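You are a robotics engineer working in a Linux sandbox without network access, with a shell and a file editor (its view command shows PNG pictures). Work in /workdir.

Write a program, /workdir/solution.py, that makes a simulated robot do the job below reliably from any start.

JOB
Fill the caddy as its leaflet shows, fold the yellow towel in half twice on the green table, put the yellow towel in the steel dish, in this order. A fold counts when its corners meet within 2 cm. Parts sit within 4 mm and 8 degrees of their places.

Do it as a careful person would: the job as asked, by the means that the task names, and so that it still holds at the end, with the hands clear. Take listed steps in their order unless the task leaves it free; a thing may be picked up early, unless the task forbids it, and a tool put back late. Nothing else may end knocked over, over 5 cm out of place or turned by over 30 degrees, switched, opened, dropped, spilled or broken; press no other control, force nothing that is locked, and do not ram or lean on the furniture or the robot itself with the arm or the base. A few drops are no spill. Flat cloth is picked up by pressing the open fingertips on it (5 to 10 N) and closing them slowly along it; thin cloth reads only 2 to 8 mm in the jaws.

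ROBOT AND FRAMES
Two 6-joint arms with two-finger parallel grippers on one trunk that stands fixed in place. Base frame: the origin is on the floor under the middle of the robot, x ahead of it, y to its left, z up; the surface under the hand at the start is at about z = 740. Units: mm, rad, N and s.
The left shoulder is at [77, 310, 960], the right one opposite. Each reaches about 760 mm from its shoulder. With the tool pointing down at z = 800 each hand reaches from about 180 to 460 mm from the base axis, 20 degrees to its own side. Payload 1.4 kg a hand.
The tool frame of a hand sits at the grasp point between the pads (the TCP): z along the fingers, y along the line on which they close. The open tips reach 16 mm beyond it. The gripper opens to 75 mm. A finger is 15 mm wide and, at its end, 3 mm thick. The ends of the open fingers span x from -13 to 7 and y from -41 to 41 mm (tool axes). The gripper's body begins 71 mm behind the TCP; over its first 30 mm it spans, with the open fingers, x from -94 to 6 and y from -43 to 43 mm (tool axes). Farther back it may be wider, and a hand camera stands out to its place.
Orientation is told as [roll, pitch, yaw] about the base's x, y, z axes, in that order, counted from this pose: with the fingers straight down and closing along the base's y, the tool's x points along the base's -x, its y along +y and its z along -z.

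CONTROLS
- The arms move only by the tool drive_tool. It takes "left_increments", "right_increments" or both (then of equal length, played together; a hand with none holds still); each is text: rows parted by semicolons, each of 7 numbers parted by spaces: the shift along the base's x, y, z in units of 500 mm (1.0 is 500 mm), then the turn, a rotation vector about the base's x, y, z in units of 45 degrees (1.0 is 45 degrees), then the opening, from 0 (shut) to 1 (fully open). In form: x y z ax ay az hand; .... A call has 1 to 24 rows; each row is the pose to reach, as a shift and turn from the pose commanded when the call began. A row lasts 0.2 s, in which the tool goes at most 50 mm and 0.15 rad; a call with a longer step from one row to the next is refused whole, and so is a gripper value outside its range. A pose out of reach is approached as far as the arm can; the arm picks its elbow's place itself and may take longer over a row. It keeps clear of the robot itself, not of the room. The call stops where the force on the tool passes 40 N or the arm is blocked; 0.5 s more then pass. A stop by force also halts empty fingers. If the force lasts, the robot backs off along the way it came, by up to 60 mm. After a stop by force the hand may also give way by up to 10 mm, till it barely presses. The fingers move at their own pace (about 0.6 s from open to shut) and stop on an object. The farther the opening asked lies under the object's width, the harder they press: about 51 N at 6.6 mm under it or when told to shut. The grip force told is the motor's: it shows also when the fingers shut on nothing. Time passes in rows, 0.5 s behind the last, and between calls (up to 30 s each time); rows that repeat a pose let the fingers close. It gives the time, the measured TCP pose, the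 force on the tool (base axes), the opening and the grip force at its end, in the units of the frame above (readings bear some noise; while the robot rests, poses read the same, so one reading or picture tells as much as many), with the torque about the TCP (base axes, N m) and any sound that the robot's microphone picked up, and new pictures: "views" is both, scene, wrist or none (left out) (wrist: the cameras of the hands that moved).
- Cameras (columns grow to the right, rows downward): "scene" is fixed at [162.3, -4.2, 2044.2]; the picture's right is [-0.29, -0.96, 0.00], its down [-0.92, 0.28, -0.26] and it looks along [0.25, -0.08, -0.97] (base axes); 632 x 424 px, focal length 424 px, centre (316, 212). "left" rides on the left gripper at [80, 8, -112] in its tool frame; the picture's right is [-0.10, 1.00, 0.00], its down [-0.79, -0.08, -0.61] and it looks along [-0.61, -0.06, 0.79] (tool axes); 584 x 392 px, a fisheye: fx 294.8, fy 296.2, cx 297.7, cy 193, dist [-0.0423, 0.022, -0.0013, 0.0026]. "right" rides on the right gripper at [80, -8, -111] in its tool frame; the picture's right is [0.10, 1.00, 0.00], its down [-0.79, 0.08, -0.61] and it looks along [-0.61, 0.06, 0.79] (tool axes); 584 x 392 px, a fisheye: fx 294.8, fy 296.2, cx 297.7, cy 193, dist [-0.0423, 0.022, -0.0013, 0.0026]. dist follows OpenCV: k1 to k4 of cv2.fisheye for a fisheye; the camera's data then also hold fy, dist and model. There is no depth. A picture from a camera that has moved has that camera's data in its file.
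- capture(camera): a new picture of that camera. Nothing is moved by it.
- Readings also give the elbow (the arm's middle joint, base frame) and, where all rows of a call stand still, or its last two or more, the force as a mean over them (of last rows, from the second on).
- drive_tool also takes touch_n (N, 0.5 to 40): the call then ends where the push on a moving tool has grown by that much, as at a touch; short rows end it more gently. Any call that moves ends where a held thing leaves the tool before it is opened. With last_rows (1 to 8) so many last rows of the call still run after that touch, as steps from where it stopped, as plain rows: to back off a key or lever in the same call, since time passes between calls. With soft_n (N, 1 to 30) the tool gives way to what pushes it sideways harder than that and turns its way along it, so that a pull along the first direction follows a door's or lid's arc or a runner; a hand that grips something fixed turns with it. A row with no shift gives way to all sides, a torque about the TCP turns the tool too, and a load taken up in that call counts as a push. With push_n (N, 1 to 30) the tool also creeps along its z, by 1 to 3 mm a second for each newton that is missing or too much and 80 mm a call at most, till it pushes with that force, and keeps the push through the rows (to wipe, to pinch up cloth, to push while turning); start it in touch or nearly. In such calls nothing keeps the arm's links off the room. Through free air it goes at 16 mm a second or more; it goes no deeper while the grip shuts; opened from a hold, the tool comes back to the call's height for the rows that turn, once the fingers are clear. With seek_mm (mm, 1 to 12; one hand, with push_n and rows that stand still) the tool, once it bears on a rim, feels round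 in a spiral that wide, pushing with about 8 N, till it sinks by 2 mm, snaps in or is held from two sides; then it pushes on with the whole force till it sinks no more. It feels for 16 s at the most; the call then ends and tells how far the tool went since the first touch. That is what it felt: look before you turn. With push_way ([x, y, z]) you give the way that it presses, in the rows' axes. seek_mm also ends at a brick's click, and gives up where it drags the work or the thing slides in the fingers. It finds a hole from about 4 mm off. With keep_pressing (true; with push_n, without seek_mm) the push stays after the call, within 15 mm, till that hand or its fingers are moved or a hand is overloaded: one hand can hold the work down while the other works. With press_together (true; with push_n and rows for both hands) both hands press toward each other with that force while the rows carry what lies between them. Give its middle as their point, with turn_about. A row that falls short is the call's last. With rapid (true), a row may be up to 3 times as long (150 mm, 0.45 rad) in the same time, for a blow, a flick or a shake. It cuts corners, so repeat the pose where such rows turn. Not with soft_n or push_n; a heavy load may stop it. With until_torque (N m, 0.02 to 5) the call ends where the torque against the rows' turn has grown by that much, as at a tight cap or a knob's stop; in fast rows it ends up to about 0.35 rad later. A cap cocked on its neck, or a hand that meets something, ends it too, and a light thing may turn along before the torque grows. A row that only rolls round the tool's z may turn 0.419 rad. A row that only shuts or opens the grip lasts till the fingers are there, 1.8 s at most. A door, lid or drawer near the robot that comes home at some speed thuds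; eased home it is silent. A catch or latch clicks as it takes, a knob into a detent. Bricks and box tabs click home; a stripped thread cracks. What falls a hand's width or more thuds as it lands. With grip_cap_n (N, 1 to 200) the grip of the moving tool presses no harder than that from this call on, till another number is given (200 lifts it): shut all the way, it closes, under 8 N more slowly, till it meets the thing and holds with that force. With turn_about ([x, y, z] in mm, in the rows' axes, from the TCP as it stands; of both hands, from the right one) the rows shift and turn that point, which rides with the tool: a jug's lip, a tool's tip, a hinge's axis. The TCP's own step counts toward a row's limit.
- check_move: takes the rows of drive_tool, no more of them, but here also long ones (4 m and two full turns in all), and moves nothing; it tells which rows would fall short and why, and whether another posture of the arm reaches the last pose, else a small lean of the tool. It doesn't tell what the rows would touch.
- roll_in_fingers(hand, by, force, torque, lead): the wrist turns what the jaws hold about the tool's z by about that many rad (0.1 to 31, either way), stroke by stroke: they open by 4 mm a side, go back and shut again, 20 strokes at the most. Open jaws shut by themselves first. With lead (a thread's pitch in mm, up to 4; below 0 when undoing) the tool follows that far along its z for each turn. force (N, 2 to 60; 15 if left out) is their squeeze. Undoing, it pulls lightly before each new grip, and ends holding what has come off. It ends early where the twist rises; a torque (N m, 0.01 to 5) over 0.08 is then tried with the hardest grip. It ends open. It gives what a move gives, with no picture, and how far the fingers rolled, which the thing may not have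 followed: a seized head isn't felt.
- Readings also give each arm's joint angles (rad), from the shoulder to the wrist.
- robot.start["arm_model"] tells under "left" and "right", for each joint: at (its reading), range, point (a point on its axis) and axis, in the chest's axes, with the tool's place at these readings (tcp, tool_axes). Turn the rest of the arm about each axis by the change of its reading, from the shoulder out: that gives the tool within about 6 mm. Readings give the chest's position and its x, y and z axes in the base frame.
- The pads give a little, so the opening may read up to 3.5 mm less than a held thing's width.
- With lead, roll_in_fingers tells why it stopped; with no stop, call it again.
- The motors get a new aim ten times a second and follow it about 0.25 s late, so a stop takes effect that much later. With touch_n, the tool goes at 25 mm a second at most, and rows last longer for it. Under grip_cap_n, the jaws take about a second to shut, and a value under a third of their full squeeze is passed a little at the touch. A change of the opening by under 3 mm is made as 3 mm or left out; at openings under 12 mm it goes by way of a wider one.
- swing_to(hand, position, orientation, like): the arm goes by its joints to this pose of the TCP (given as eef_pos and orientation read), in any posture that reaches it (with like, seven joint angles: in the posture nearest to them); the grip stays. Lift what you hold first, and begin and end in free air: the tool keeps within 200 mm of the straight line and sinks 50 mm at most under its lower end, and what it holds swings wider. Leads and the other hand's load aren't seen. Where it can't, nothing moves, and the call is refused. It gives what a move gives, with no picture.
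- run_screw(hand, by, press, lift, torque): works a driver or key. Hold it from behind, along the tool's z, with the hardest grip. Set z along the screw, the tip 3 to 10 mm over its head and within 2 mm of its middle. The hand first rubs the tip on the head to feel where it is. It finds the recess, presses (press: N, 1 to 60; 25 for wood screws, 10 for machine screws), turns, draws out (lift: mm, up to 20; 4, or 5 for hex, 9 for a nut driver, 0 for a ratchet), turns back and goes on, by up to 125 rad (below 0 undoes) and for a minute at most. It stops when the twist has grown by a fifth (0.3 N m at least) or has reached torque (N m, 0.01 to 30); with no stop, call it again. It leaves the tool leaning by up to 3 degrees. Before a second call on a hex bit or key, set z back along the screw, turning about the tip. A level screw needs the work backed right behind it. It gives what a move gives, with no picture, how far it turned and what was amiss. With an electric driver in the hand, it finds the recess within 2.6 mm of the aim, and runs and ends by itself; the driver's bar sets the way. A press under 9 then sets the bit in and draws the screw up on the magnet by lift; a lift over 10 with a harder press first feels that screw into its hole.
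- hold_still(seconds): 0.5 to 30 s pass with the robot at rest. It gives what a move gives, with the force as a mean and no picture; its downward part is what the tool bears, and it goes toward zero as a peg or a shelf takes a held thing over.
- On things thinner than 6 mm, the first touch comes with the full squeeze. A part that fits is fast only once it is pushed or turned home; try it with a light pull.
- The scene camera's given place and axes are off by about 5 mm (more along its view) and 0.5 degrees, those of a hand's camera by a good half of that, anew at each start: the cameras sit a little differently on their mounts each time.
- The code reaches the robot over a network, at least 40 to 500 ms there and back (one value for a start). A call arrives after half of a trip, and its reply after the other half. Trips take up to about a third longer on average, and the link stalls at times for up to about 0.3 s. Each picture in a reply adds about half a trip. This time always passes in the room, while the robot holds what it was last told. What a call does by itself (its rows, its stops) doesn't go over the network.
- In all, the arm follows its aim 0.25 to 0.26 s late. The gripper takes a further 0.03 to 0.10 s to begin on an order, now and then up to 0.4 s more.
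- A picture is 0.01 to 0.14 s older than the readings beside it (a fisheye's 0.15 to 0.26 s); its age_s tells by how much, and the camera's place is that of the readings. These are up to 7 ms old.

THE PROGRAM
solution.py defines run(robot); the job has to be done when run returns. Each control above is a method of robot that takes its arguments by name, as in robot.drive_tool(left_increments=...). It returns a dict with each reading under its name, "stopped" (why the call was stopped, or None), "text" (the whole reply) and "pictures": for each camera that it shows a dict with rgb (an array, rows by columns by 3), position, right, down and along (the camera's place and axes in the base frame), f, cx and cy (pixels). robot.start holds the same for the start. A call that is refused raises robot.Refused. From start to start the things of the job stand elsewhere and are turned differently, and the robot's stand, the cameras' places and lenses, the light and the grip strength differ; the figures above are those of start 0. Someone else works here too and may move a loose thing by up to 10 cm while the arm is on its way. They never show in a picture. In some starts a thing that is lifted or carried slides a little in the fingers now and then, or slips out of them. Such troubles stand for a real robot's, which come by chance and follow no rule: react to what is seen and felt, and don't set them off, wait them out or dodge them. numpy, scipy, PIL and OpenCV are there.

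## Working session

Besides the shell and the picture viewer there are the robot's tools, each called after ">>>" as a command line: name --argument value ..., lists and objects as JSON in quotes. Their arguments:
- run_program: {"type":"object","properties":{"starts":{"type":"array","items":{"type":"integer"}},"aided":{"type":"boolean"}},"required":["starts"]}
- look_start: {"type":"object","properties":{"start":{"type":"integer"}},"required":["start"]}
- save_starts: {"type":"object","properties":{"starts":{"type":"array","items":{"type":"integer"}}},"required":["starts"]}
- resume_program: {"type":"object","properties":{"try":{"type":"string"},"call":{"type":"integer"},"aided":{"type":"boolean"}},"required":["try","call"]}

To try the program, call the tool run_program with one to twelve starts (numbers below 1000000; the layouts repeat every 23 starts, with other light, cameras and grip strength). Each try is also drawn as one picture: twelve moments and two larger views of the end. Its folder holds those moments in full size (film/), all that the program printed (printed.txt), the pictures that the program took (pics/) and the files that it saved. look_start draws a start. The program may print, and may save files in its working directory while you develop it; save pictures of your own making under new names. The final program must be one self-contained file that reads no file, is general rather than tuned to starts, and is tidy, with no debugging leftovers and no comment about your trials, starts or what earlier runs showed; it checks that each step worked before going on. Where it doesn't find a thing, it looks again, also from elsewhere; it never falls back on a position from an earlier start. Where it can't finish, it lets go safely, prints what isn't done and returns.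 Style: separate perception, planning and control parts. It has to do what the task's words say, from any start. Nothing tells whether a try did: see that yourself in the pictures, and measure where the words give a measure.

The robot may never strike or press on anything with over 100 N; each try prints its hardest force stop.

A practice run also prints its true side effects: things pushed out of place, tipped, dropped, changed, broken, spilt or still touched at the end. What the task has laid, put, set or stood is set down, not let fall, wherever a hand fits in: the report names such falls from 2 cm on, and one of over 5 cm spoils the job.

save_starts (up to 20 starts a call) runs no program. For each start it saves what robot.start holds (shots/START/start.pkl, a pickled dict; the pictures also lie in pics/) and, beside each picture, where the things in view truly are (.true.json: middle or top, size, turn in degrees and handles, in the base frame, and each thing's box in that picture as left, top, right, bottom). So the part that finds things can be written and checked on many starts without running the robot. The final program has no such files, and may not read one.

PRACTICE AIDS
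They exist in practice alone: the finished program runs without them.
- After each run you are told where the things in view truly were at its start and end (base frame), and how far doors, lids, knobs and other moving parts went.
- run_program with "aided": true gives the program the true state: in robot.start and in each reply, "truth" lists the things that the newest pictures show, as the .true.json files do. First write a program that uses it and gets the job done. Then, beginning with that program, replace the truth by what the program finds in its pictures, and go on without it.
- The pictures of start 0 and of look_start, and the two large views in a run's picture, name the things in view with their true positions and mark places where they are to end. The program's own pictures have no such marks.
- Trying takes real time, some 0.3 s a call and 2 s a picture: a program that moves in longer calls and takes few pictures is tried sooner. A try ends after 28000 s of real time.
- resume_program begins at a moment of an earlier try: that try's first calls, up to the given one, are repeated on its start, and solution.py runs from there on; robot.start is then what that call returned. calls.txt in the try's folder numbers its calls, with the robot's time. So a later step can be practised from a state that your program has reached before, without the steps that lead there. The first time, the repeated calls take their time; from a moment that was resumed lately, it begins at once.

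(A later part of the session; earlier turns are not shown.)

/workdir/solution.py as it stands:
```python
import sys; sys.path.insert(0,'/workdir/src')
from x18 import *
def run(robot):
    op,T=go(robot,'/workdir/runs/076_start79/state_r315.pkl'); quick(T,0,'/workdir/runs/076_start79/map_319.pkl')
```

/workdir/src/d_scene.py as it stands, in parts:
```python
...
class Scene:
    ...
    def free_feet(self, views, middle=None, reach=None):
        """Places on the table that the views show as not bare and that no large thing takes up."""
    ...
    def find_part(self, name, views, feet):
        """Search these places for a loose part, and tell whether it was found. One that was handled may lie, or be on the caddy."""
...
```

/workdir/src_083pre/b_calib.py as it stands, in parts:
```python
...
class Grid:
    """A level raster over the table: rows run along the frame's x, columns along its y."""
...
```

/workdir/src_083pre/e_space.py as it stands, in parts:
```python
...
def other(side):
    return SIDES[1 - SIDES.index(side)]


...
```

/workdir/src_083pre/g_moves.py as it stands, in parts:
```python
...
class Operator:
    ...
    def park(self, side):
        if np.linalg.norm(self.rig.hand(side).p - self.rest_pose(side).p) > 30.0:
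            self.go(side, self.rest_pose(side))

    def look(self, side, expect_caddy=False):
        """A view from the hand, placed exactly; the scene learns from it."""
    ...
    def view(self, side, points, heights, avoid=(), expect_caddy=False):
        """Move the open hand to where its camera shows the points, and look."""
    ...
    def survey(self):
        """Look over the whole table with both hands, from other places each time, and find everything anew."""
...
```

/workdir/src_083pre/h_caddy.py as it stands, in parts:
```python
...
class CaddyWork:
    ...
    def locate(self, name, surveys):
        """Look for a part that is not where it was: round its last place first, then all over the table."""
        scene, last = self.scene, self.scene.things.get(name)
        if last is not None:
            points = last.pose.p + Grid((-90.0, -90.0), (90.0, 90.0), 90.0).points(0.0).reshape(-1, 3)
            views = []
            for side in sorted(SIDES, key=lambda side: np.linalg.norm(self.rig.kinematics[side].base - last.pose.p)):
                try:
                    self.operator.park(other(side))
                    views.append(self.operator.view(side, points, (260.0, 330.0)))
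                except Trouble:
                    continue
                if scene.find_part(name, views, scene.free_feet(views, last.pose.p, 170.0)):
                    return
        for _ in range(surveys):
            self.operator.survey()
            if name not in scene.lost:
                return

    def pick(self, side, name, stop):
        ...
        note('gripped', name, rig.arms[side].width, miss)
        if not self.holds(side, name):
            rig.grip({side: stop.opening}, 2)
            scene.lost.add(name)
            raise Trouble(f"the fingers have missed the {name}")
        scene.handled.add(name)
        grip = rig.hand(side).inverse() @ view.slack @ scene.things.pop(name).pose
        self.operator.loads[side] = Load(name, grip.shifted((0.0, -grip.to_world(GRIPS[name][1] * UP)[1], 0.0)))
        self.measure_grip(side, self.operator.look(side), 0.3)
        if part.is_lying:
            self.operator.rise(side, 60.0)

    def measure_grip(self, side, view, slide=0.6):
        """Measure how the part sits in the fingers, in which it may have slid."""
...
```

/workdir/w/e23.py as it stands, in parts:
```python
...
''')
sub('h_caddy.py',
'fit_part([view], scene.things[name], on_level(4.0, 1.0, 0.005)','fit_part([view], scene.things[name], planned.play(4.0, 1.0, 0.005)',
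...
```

View /workdir/w/a.png

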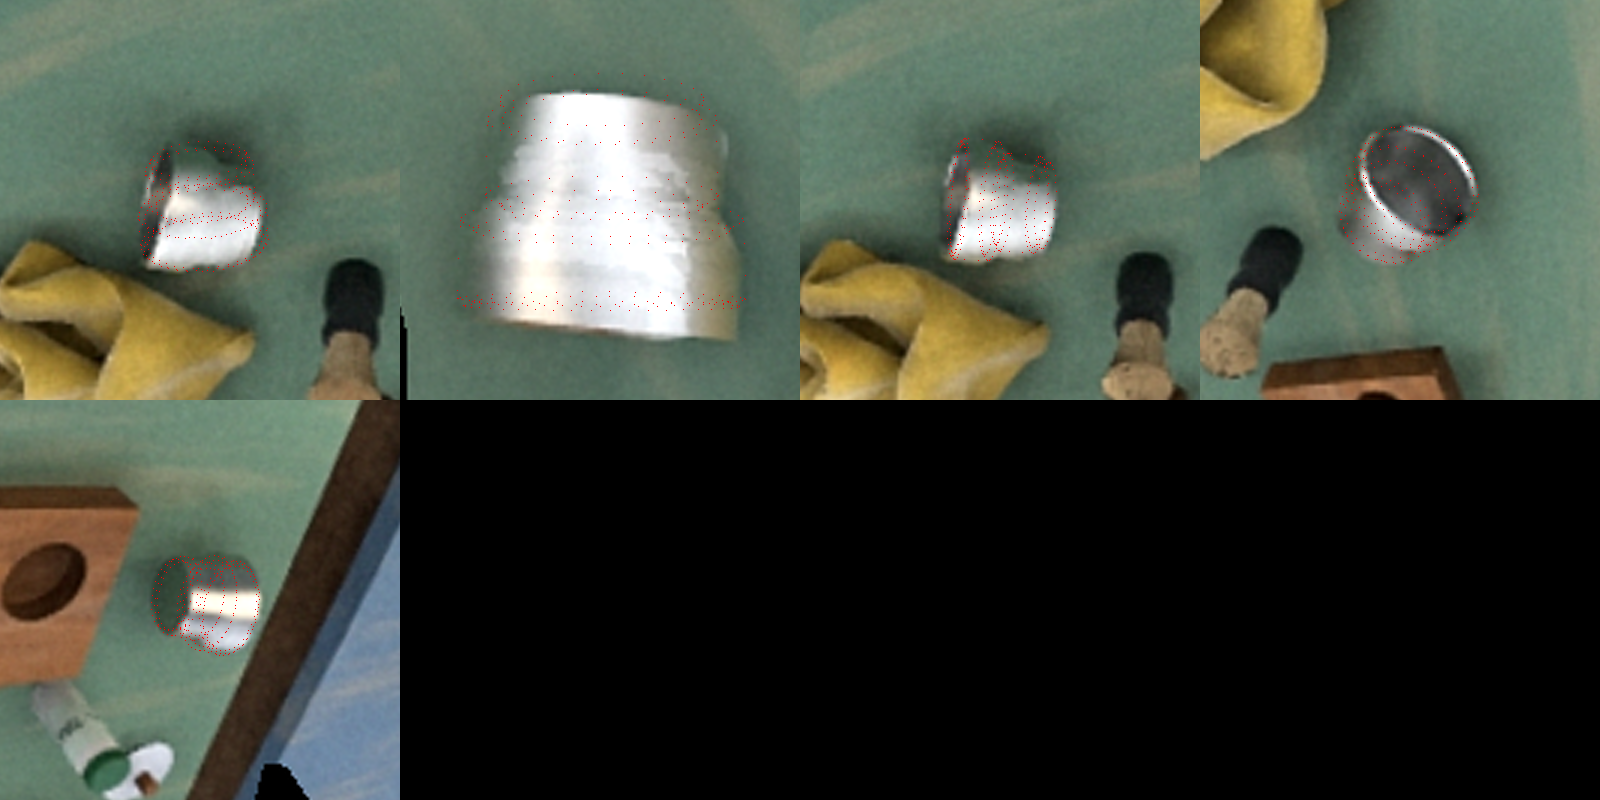

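```bash
cd /workdir; python - <<'E'
import sys
sys.path.insert(0,'w'); from sub import sub
sub('h_caddy.py','''        scene, last = self.scene, self.scene.things.get(name)
        if last is not None:
            points = last.pose.p + Grid((-90.0, -90.0), (90.0, 90.0), 90.0).points(0.0).reshape(-1, 3)
            views = []
            for side in sorted(SIDES, key=lambda side: np.linalg.norm(self.rig.kinematics[side].base - last.pose.p)):
                try:
                    self.operator.park(other(side))
                    views.append(self.operator.view(side, points, (260.0, 330.0)))
                except Trouble:
                    continue
                if scene.find_part(name, views, scene.free_feet(views, last.pose.p, 170.0)):
                    return
        for _ in range(surveys):
            self.operator.survey()
            if name not in scene.lost:
                return
''','''        def is_found(side, points, heights):
            try:
                self.operator.park(other(side))
                views.append(self.operator.view(side, points, heights, [view.camera.pose.p for view in views]))
            except Trouble:
                return name not in scene.lost
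            return scene.find_part(name, views, scene.free_feet(views, last.pose.p, 190.0))

        scene, last, views = self.scene, self.scene.things.get(name), []
        round_about = Grid((-90.0, -90.0), (90.0, 90.0), 90.0).points(0.0).reshape(-1, 3)
        for side in sorted(SIDES, key=lambda side: np.linalg.norm(self.rig.kinematics[side].base - last.pose.p)) if last else ():
            if is_found(side, last.pose.p + round_about, (260.0, 330.0)):
                part = scene.things[name]
                if not part.is_lying or is_found(side, part.pose.p + round_about / 2, (200.0, 260.0)):
                    return
        for _ in range(surveys):
            self.operator.survey()
            if name not in scene.lost:
                return
''',
'''        self.measure_grip(side, self.operator.look(side), 0.3)
        if part.is_lying:
''','''        if not isinstance(part.shape, ShinyShape):
            self.measure_grip(side, self.operator.look(side), 0.3)
        if part.is_lying:
''')
E
(python w/t41.py 076_start74 30 42 46 > w/o1.txt 2>&1 & python w/t41.py 082_start89 22 24 > w/o2.txt 2>&1 &  python w/t41.py 082_start85 22 24 > w/o3.txt 2>&1; wait); cat w/o1.txt w/o2.txt w/o3.txt | grep -v "^Try\|^$" | sed -E 's/\[(np|\().*//'
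```

```text
end 31
frame [7.  1.4]
42 1 True [-4.4 -1.   0. ] -173 yaw -79.0 0.7
42 1 True [-4.4 -1.   0. ] -173 yaw -79.0 0.5
   refit 0.96 [-4.5 -1.   0.3]
46 1 True [-5.  -0.7  0. ] 111 yaw -79.0 0.5
46 2 True [-4.5 -1.   0. ] 169 yaw -79.0 1.0
   refit 0.89 [-5.  -0.8  0.1]
42 match bowl 0.59 0.38 [360.5 179.7 740. ] [-0. -0. 10.] 
42 match bowl 0.43 0.39 [363.1 178.2 740. ] [-0.  0. 10.] 
42 match bowl 0.42 0.41 [357.3 178.7 740. ] [-0. -0. 10.] 
42 match bowl 0.69 0.96 [344.6 177.  764. ] [-0. -0. 10.] 
42 match bowl 0.58 0.5 [382.8 169.3 785.9] [-9.5  2.2  2.4] 
42 match bowl 0.59 0.38 [360.5 179.7 740. ] [-0. -0. 10.] 
42 match bowl 0.43 0.39 [363.1 178.2 740. ] [-0.  0. 10.] 
42 match bowl 0.42 0.41 [357.3 178.7 740. ] [-0. -0. 10.] 
42 match bowl 0.69 0.96 [344.6 177.  764. ] [-0. -0. 10.] 
42 match bowl 0.58 0.5 [382.8 169.3 785.9] [-9.5  2.2  2.4] 
46 match bowl 0.61 0.54 [349.7 202.1 740. ] [-0. -0. 10.] 
46 match bowl 0.58 0.89 [344.  177.3 764. ] [-0.  0. 10.] 
46 match bowl 0.47 0.52 [337.4 227.4 761.9] [ 5.9 -7.7  2.4] 
46 match bowl 0.53 0.27 [360.3 179.8 740. ] [-0. -0. 10.] 
46 match bowl 0.47 0.22 [351.1 200.  740. ] [ 0.  0. 10.] 
46 match bowl 0.39 0.17 [358.  201.6 740. ] [-0.  0. 10.] 
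46 match bowl 0.71 0.92 [344.5 177.  764. ] [-0.  0. 10.] 
46 match bowl 0.57 0.46 [377.9 189.4 785.9] [-9.  -3.7  2.4] 
end 23
frame [13.3 -4.5]
24 1 True [-9.8  3.3  0. ] 149 yaw 4.0 2.1
24 1 True [-9.8  3.3  0. ] 149 yaw 4.0 2.0
   refit 0.77 [-11.8   4.6   1.8]
24 match bowl 0.58 0.59 [622.2 154.3 740. ] [-0.  0. 10.] 
24 match bowl 0.59 0.35 [604.6 157.9 761.9] [ 9.2 -3.2  2.4] 
24 match bowl 0.56 0.34 [603.7 148.  761.9] [ 9.7 -0.   2.4] 
24 match bowl 0.51 0.35 [607.8 173.1 761.9] [ 7.9 -5.7  2.4] 
24 match bowl 0.58 0.59 [622.2 154.3 740. ] [-0.  0. 10.] 
24 match bowl 0.59 0.35 [604.6 157.9 761.9] [ 9.2 -3.2  2.4] 
24 match bowl 0.56 0.34 [603.7 148.  761.9] [ 9.7 -0.   2.4] 
24 match bowl 0.51 0.35 [607.8 173.1 761.9] [ 7.9 -5.7  2.4] 
end 23
frame [-1.5  2.9]
24 1 True [ 6.1 -4.7  0. ] -168 yaw 120.0 0.9
24 1 True [ 6.1 -4.7  0. ] -168 yaw 120.0 0.9
   refit 0.79 [ 5.6 -4.8  0.8]
24 match bowl 0.71 0.78 [459.1 480.3 740. ] [-0. -0. 10.] 
24 match bowl 0.62 0.46 [502.6 482.5 761.9] [-9.7 -1.   2.4] 
24 match bowl 0.71 0.78 [459.1 480.3 740. ] [-0. -0. 10.] 
24 match bowl 0.62 0.46 [502.6 482.5 761.9] [-9.7 -1.   2.4] 
```

```bash
cd /workdir; cat src/x17.py; cat runs/082_start82/solution.py; cat w/t35.py | head -30
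```

```text
"""dev-only: batch with deliberate drops"""
from x2 import *
import x2
VICTIMS={0:'flask',1:'oil',2:'bowl',3:'brush',4:'talc'}
class DropCaddy(DevCaddy):
    victim=None
    def put(s,side,name):
        if name==s.victim:
            s.victim=None; op=s.operator; load=op.loads[side]
            if name=='talc':
                spot=op.calibration.caddy.to_world((84.,30.,0.)); goal=s.upright(side,spot)
                goal=min(s.planner.upright_poses(side,spot,load.grip),key=lambda P:-min(s.space.clearance(side,P,50.,ignore=('caddy','arm')),10)+100*(not s.space.reaches(side,P.shifted(50*UP),.1)))
                op.go(side,goal.shifted(15*UP),lift=30.); s.rig.move(side,goal.shifted(2*UP),step=5.)
            else:
                goal=None
                for spot in s.planner.free_spots(name)[:30]:
                    for P in s.planner.upright_poses(side,spot+12*UP,load.grip)[14:6:-1]:
                        for a in ((1.0,-1.0) if name=='bowl' else (.7,-.7)):
                            piv=Pose(spot+12*UP,np.eye(3)); G=Pose(piv.p+8*UP*(name=='bowl'),rot(a*P.R[:,1]))@piv.inverse()@P
                            if goal is None and s.space.reaches(side,G,.15) and s.space.reaches(side,G.shifted(60*UP),.1) and s.space.clearance(side,G,75.,load.balls(),ignore=('arm',))>12: goal=G
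                    if goal: break
                if goal is None: note('NO DROP'); return super().put(side,name)
                op.rise(side,50.); op.go(side,goal.shifted(40*UP)); s.rig.move(side,goal,step=12.)
            s.rig.grip({side:75.},2); op.rise(side,70.); note('DROPPED',name,s.foot(side))
            s.check_load(side)
        if s.rig.robot.n>340: raise Exception('caddy too long')
        return super().put(side,name)
    def locate(s,name,surveys):
        super().locate(name,surveys if s.rig.robot.n<200 else 0)
        t=s.scene.things.get(name); note('located',name,name not in s.scene.lost,t and (t.pose.to_world(t.shape.height/2*UP),t.pose.R[:,2]*10),[{k:v for k,v in th.items() if k not in('box','name')} for k,th in s.rig.robot.truth.items() if name in k.split()[-1:]+k.split()[:1] and not (name=='bowl' and 'lid' in k)])
def go(robot):
    DropCaddy.victim=VICTIMS.get(ticket()); x2.DevCaddy=DropCaddy; main(robot)
import sys; sys.path.insert(0,'/workdir/src_082')
from x17 import *
CAP[0]=720
def run(robot): go(robot)
import sys; sys.path.insert(0,'/workdir/w')
from sp import *
from multiprocessing import Pool
def one(run):
    out=[]
    for f in sorted(glob.glob(run+'/state_r*.pkl')):
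        op,n,truth,T=pickle.load(open(f,'rb'))
        if T.folds==2 and not T.stowed and not T.slides:
            maps=[p for p in sorted(glob.glob(run+'/map_*.pkl')) if int(p[-7:-4])>n]
            if not maps: continue
            M,c=loadmap(maps[0]); F=M.rectangle(T.yaw); C=ClothPlanner(op.space); op.scene.things['towel']=Heap(M); op.space.arms={}; t=time.time()
            out=[run[-11:],n,I(F.frame.p),'yaw %.2f'%bearing(F.frame.R[:,0])]
            for k in range(3):
                s=C.stowing(F,2,.35) or C.stowing(F,3,.6)
                if s is None: out.append('NONE'); break
                p=s.grip
                out+=['|',type(p).__name__,round(p.yaw,1),len(s.way),round(tilt_of(s.way[-1]),2),I(s.result.frame.p),round(bearing(s.result.frame.R[:,0]),2)]
                if s.complete: break
                F=s.result
            out.append('%.1fs'%(time.time()-t)); break
    return ' '.join(map(str,out))
with Pool(2) as P:
    for r in P.imap(one,sorted(glob.glob('/workdir/runs/076_*')+glob.glob('/workdir/runs/082_*'))):
        if r: print(r,flush=True)
```

```bash
cd /workdir; for s in 82 90 89; do echo == $s; awk '/ held pairs/{p=1} p{print} /== four/{if(p) exit}' runs/082_start$s/dbg.txt | sed -E 's/ dish .*//' | cut -c1-190; done
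```

```text
== 82
388 held pairs [319,26,760][-3,2,21] [344,-224,743][1,3,11]  tips [348.  26. 760.]
393 edge left [ 0.6 -3.1  0. ]
396 scoop left 2.8
396 shut pairs [319,21,762][0,-4,24] [344,-224,743][1,3,11]  tips [350.  25. 761.] [470.  42. 751.]
399 staying [ 349.8 -230.6  740. ] [-4.  9.  0.]
399 top pairs [331,-54,864][-2,-4,22] [344,-224,743][1,3,11]  tips [363. -51. 864.] [481. -26. 867.]
402 near four 3201[344,-224,743] [1,3,11] [11,83,93] [12,73,114] max 84  tips [ 376. -136.  832.] [ 493. -113.  831.]
408 staying [ 344.2 -222.4  740. ] [-0.5  1.5  0. ]
408 laid four 3201[344,-225,743] [1,3,7] [11,28,26] [14,11,45] max 30  tips [ 385. -192.  763.]
412 out four 3120[344,-229,743] [9,-23,5] [0,3,6] [11,-11,19] max 27  tips
412 == four 3120[344,-229,743] [8,-23,5] [1,3,6] [11,-11,19] max 27
== 90
349 held pairs [320,55,762][10,0,41] [306,-184,743][0,-3,5]  tips [340.  51. 760.]
354 edge left [0.  0.2 0. ]
358 scoop left 2.9
358 shut pairs [327,50,767][11,-23,33] [306,-184,743][0,-3,5]  tips [348.  49. 761.] [468.  47. 751.]
361 staying [ 297.2 -200.4  740. ] [-2.5  3.5  0. ]
361 top pairs [326,-25,870][13,-23,34] [306,-186,743][0,-3,5]  tips [347. -26. 865.] [466. -26. 867.]
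364 near four 3201[306,-186,743] [0,-3,5] [16,64,95] [27,33,116] max 69  tips [ 345. -121.  832.] [ 461. -118.  829.]
370 staying [ 294.8 -196.9  740. ] [-1.5  4.   0. ]
370 laid four 3201[306,-190,743] [0,-4,6] [15,10,28] [24,-22,41] max 33  tips [ 341. -176.  764.]
374 laid2 four 3201[306,-189,743] [0,-4,6] [15,13,28] [24,-20,42] max 34  tips [ 341. -171.  764.]
378 out four 3120[306,-189,743] [9,-27,1] [0,-4,5] [14,-8,30] max 28  tips
378 == four 3120[306,-189,743] [10,-27,1] [0,-4,5] [14,-8,30] max 28
== 89
319 held pairs [344,62,757][-7,-17,38] [341,-193,743][1,1,15]  tips [365.  52. 760.]
324 edge left [-0.1  1.3  0. ]
327 scoop left 4.4
327 shut pairs [347,59,768][-3,-34,26] [341,-193,743][1,1,15]  tips [368.  51. 760.] [489.  54. 749.]
330 staying [ 333.8 -201.3  740. ] [-2.5  5.   0. ]
330 top pairs [349,-16,868][4,-42,25] [341,-193,743][1,1,15]  tips [373. -23. 864.] [491. -19. 870.]
333 near four 3201[341,-193,743] [1,0,15] [12,83,97] [17,32,102] max 83  tips [ 375. -115.  831.] [ 491. -108.  835.]
339 staying [ 331.  -196.4  740. ] [ 1.  -1.2  0. ]
339 laid four 3210[343,-201,743] [0,0,9] [9,-12,32] [9,33,34] max 45  tips [ 375. -171.  765.]
343 out four 3210[342,-203,743] [0,-1,6] [0,-14,9] [2,0,27] max 14  tips
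343 == four 3210[342,-203,743] [0,-1,6] [0,-14,9] [2,0,27] max 14
```

```bash
cd /workdir; cat solution.py; echo ----; cat src/x17.py; echo ----; cat src/x1.py; echo ----; cat src/x2.py; wc -l src/*.py
```

```text
import sys; sys.path.insert(0,'/workdir/src')
from x18 import *
def run(robot):
    op,T=go(robot,'/workdir/runs/076_start79/state_r315.pkl'); quick(T,0,'/workdir/runs/076_start79/map_319.pkl')
----
"""dev-only: batch with deliberate drops"""
from x2 import *
import x2
VICTIMS={0:'flask',1:'oil',2:'bowl',3:'brush',4:'talc'}
class DropCaddy(DevCaddy):
    victim=None
    def put(s,side,name):
        if name==s.victim:
            s.victim=None; op=s.operator; load=op.loads[side]
            if name=='talc':
                spot=op.calibration.caddy.to_world((84.,30.,0.)); goal=s.upright(side,spot)
                goal=min(s.planner.upright_poses(side,spot,load.grip),key=lambda P:-min(s.space.clearance(side,P,50.,ignore=('caddy','arm')),10)+100*(not s.space.reaches(side,P.shifted(50*UP),.1)))
                op.go(side,goal.shifted(15*UP),lift=30.); s.rig.move(side,goal.shifted(2*UP),step=5.)
            else:
                goal=None
                for spot in s.planner.free_spots(name)[:30]:
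                    for P in s.planner.upright_poses(side,spot+12*UP,load.grip)[14:6:-1]:
                        for a in ((1.0,-1.0) if name=='bowl' else (.7,-.7)):
                            piv=Pose(spot+12*UP,np.eye(3)); G=Pose(piv.p+8*UP*(name=='bowl'),rot(a*P.R[:,1]))@piv.inverse()@P
                            if goal is None and s.space.reaches(side,G,.15) and s.space.reaches(side,G.shifted(60*UP),.1) and s.space.clearance(side,G,75.,load.balls(),ignore=('arm',))>12: goal=G
                    if goal: break
                if goal is None: note('NO DROP'); return super().put(side,name)
                op.rise(side,50.); op.go(side,goal.shifted(40*UP)); s.rig.move(side,goal,step=12.)
            s.rig.grip({side:75.},2); op.rise(side,70.); note('DROPPED',name,s.foot(side))
            s.check_load(side)
        if s.rig.robot.n>340: raise Exception('caddy too long')
        return super().put(side,name)
    def locate(s,name,surveys):
        super().locate(name,surveys if s.rig.robot.n<200 else 0)
        t=s.scene.things.get(name); note('located',name,name not in s.scene.lost,t and (t.pose.to_world(t.shape.height/2*UP),t.pose.R[:,2]*10),[{k:v for k,v in th.items() if k not in('box','name')} for k,th in s.rig.robot.truth.items() if name in k.split()[-1:]+k.split()[:1] and not (name=='bowl' and 'lid' in k)])
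def go(robot):
    DropCaddy.victim=VICTIMS.get(ticket()); x2.DevCaddy=DropCaddy; main(robot)
----
"""dev-only: aided experiment helpers (2)"""
from h_caddy import *
import dev, pickle, time, os, types
np.set_printoptions(precision=1,suppress=True,linewidth=170)
def ticket(path='/workdir/w/ticket'):
    k=0
    while True:
        try: os.close(os.open(f'{path}_{k}',os.O_CREAT|os.O_EXCL)); return k
        except FileExistsError: k+=1
def fresh(robot,run,call):
    """an Operator for a resumed try without a pickled state"""
    L=dev.load(f'/workdir/runs/{run}/log.pkl'); robot=dev.Recorder(robot); robot.n=call
    op=Operator(types.SimpleNamespace(start=L[0][3])); rig=op.rig; rig.robot=robot
    for n,name,kw,r in L[1:call+1]:
        if name!='drive_tool': continue
        rig.take(r)
        for s in SIDES:
            if f'{s}_increments' in kw:
                row=np.array(kw[f'{s}_increments'].split(';')[-1].split(),float); a=rig.arms[s]
                a.aim=a.read if (r['stopped'] or 'out of reach' in r['text']) else a.aim.nudged(np.r_[row[:3]*500,row[3:6]*math.pi/4]); a.opening=row[6]*75
    for l in L[:call+1]:
        for t in l[3].get('truth',[]) or []: robot.truth[t['name']]=dict(t,call=l[0])
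    return op
def save(op,tag,*more):
    r=op.rig.robot; op.rig.robot=None; pickle.dump((op,r.n,r.truth,*more),open(f'state_{tag}.pkl','wb')); op.rig.robot=r; note('saved',tag)
def resume(robot,path):
    op,n,truth,*more=pickle.load(open(path,'rb')); r=op.rig.robot=dev.Recorder(robot); r.truth.update({**truth,**r.truth}); r.n=n; return (op,*more)
def tow(op,tag=''):
    r=op.rig.robot; t=r.truth['yellow towel']; c=np.array(t['own_corners'])
    note(tag,'corners',c.astype(int).tolist(),'open',t['lies_open'],'top',t['top_z'],'' if t['call']==r.n else 'OLD',{k:v for k,v in t.items() if k not in('name','centre','corners','top_z','own_corners','lies_open','box','call')} or ''); return c
def reach(op,side,p,yaw=None,tilt=0.0,rise=0,lean=False):
    az=op.space.kinematics[side].azimuth(p); yaw=az if yaw is None else yaw
    for t in np.arange(tilt,1.3,0.05):
        R=rot(-t*heading(az+math.pi/2))@hand_axes(yaw) if lean else hand_axes(yaw,t*np.sign(math.cos(yaw-az)))
        P=tip_pose(p,R)
        if op.space.reaches(side,P) and op.space.reaches(side,P.shifted((0,0,rise))): return P
def pinch(op,poses,opening=40,force=6,rows=6,lift=25,shot=()):
    rig=op.rig
    for k,P in poses.items(): op.go(k,P.shifted((0,0,45)),opening,ignore=('towel',))
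    rig.follow({k:[P.shifted((0,0,8))] for k,P in poses.items()},step=25); rig.settle({k:P.shifted((0,0,8)) for k,P in poses.items()},1.0,2)
    up={k:rig.arms[k].aim for k in poses}; f0={k:rig.arms[k].force for k in poses}
    rig.nudge({k:np.array([0,0,-8,0,0,0])+rig.arms[k].give(P,-force*UP,P.to_world((0,0,16))) for k,P in poses.items()},step=10,rest=2)
    for k,P in poses.items(): note(k,'press dev',P.twist_to(rig.hand(k))[:3],'f',rig.arms[k].force-f0[k],'tilt',round(math.degrees(math.acos(min(1,-P.R[2,2])))))
    for k in shot: rig.picture(k)
    if not rig.grip({k:0 for k in poses},rows): note('cut',rig.reply['stopped'][:70]); rig.grip({k:0 for k in poses},2)
    rig.drive({k:straight(rig.arms[k].aim,up[k].shifted((0,0,lift-8)),12,.1)+[up[k].shifted((0,0,lift-8))] for k in poses})
    for k in poses: note(k,'width',rig.arms[k].width)
    for k in shot: rig.picture(k)
    return {k:rig.arms[k].width>1.0 for k in poses}
def release(op,sides,opening=40,lift=60):
    op.rig.grip({k:opening for k in sides},3); op.rig.follow({k:[op.space.lifted(k,op.rig.hand(k),op.rig.hand(k).p[2]+lift)] for k in sides},step=25)
----
"""dev-only: towel experiments"""
from j_job import *
import j_job
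from x1 import ticket,save,resume,tow
import dev,pickle,os,traceback
def top(op,M,tag):
    c=np.array(op.rig.robot.truth['yellow towel']['own_corners']); n=op.rig.robot.n
    im=np.nan_to_num(M.rgb).clip(0,255).astype(np.uint8)[::-1,::-1,::-1].copy(); px=lambda q:(int(M.grid.shape[1]-1-M.grid.cells(q)[1]),int(M.grid.shape[0]-1-M.grid.cells(q)[0]))
    for i,q in enumerate(c): cv2.circle(im,px(q),1,(0,0,255),-1); cv2.putText(im,str(i),(px(q)[0]+(-12,4,4,-12)[i],px(q)[1]+(12,-3,12,-3)[i]),0,.35,(0,0,255),1)
    for q in M.corners()[:5] if tag!='rect' else (): cv2.putText(im,'%.1f'%q.flaw,(px(q.point-30*q.inward)[0]-10,px(q.point-30*q.inward)[1]+4),0,.4,(255,255,255),1)
    o=px(M.middle) if M.area else (130,130); o=np.clip(o,130,M.grid.shape[0]-130); cv2.imwrite(f'top_{n:03d}_{tag}.png',im[o[1]-130:o[1]+130,o[0]-130:o[0]+130]); pickle.dump((M.grid,M.rgb,M.quality,M.bare,c),open(f'map_{n:03d}.pkl','wb'))
def stack(c,yaw=0.):
    """corner offsets in a frame of this yaw, lowest first"""
    c=np.array(c); i=lambda v:str(np.round(v).astype(int).tolist()).replace(' ',''); R=rot_z(-yaw)
    if distance.pdist(c[:,:2]).max()<120:
        k=np.argsort(c[:,2]); c=c[k]; return 'four '+''.join(map(str,k))+i(c[0])+' '+' '.join(i(R@(q-c[0])) for q in c[1:])+' max %.0f'%distance.pdist(c[:,:2]).max()
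    out=[]
    for pair in sorted(((0,1),(2,3)),key=lambda p:-(R@c[p[0]])[1]):
        a,b=sorted(c[list(pair)],key=lambda q:q[2]); out.append(i(a)+i(R@(b-a)))
    return 'pairs '+' '.join(out)
CAP=[560]
class Capped(Exception): pass
class Dev(TowelWork):
    yaw=0.; slides=0; setbacks=0; eyes=('right',); gaps=(); shifts=0; began=0.
    def corners(s): return s.rig.robot.truth['yellow towel']['own_corners']
    def st(s): return stack(s.corners(),s.yaw)
    def log(s,tag,shoot=True):
        if shoot:
            for k in s.eyes: s.rig.picture(k)
        t=s.rig.robot.truth['yellow towel']
        note(tag,s.st(),'' if t['call']==s.rig.robot.n else 'OLD','tips',*[s.rig.hand(k).to_world(19*UP).round() for k in s.holds],*(['dish',next((np.round(v[:2]) for k,v in s.rig.robot.truth['steel dish'].items() if k in('centre','top','top_centre')),list(s.rig.robot.truth['steel dish']))] if s.folds==2 else []))
    def log_map(s,M,tag,*more):
        top(s.operator,M,tag); note(tag,s.st() if tag=='rect' else np.array(s.corners()).astype(int)[:,:2].tolist(),*more)
    def log_move(s,m):
        I=lambda p:np.round(p[:2]).astype(int).tolist(); c=np.array(s.corners()); who=lambda q:(lambda d:'%s/%.1f'%(d.argmin() if d.min()<25 else '-',q.doubt))(np.linalg.norm((c-q.point)[:,:2],axis=1))
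        if isinstance(m,Haul): note('MOVE haul',m.side,I(m.first.p),I(m.last.p))
        elif isinstance(m,Pair): note('MOVE pair',*[(who(p.corner),I(p.corner.point)) for p in m.pinches.values()])
        else: note('MOVE','drag' if m.partner is None else 'tug',m.pinch.side,m.pinch.hem,who(m.pinch.corner),I(m.pinch.corner.point),I(m.way[-1].p),m.partner)
    def turn_back(s,f): note('MOVE back'); super().turn_back(f)
    def unfold(s,f): note('MOVE unfold'); super().unfold(f)
    def lift(s,site): s.yaw=bearing(site.R[:,0]); super().lift(site)
    def advance(s):
        if s.rig.robot.n>CAP[0]+(60 if s.folds==2 else 0) and not s.stowed: raise Capped()
        save(s.operator,'r%03d'%s.rig.robot.n,s); print('round',s.rig.robot.n,s.folds,s.st() if s.folds else '')
        return super().advance()
    def fold_again(s,page):
        super().fold_again(page); note('==',s.st())
def wedge(op):
    pose=op.scene.things['leaflet'].pose; slope=unit((LEAFLET_HEIGHT,0.,LEAFLET_HALF[0]))
    op.scene.things['leaflet']=Block(pose,[slope,slope*(-1,1,1),(0,1,0),(0,-1,0),UP],[LEAFLET_HALF[0]*slope[0]]*2+[LEAFLET_HALF[1]]*2+[LEAFLET_HEIGHT])
def guard(T,f):
    try: f()
    except Trouble as e: print('TROUBLE',e,T.rig.robot.n,T.st()); note('TROUBLE',e)
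class DevCaddy(CaddyWork):
    def fill(s):
        try: super().fill()
        except Trouble as e:
            print('CADDY FAILED',e); note('CADDY FAILED',e); save(s.operator,'failed')
            for side,load in s.operator.loads.items():
                if load: s.set_down(side,load.name)
        save(s.operator,'caddy')
def main(robot):
    j_job.TowelWork=Dev; j_job.CaddyWork=DevCaddy; robot=dev.Recorder(robot)
    try: j_job.run(robot)
    except Capped: print('CAPPED')
    except Exception: print(traceback.format_exc()[-900:]); note(traceback.format_exc())
    print(robot.n,stack(robot.truth['yellow towel']['own_corners']))
   223 src/a_geom.py
   502 src/b_calib.py
   424 src/c_things.py
   163 src/d_scene.py
   287 src/d_towel.py
    36 src/dev.py
   620 src/e_cloth.py
   172 src/e_space.py
   181 src/e_transfer.py
   163 src/f_rig.py
   107 src/g_moves.py
   349 src/h_caddy.py
   641 src/i_towel.py
    51 src/j_job.py
    46 src/m0.py
   101 src/x0.py
    51 src/x1.py
    44 src/x11.py
    38 src/x12.py
    28 src/x13.py
    13 src/x14.py
    17 src/x15.py
    25 src/x16.py
    32 src/x17.py
    22 src/x18.py
    67 src/x2.py
  4403 total
```

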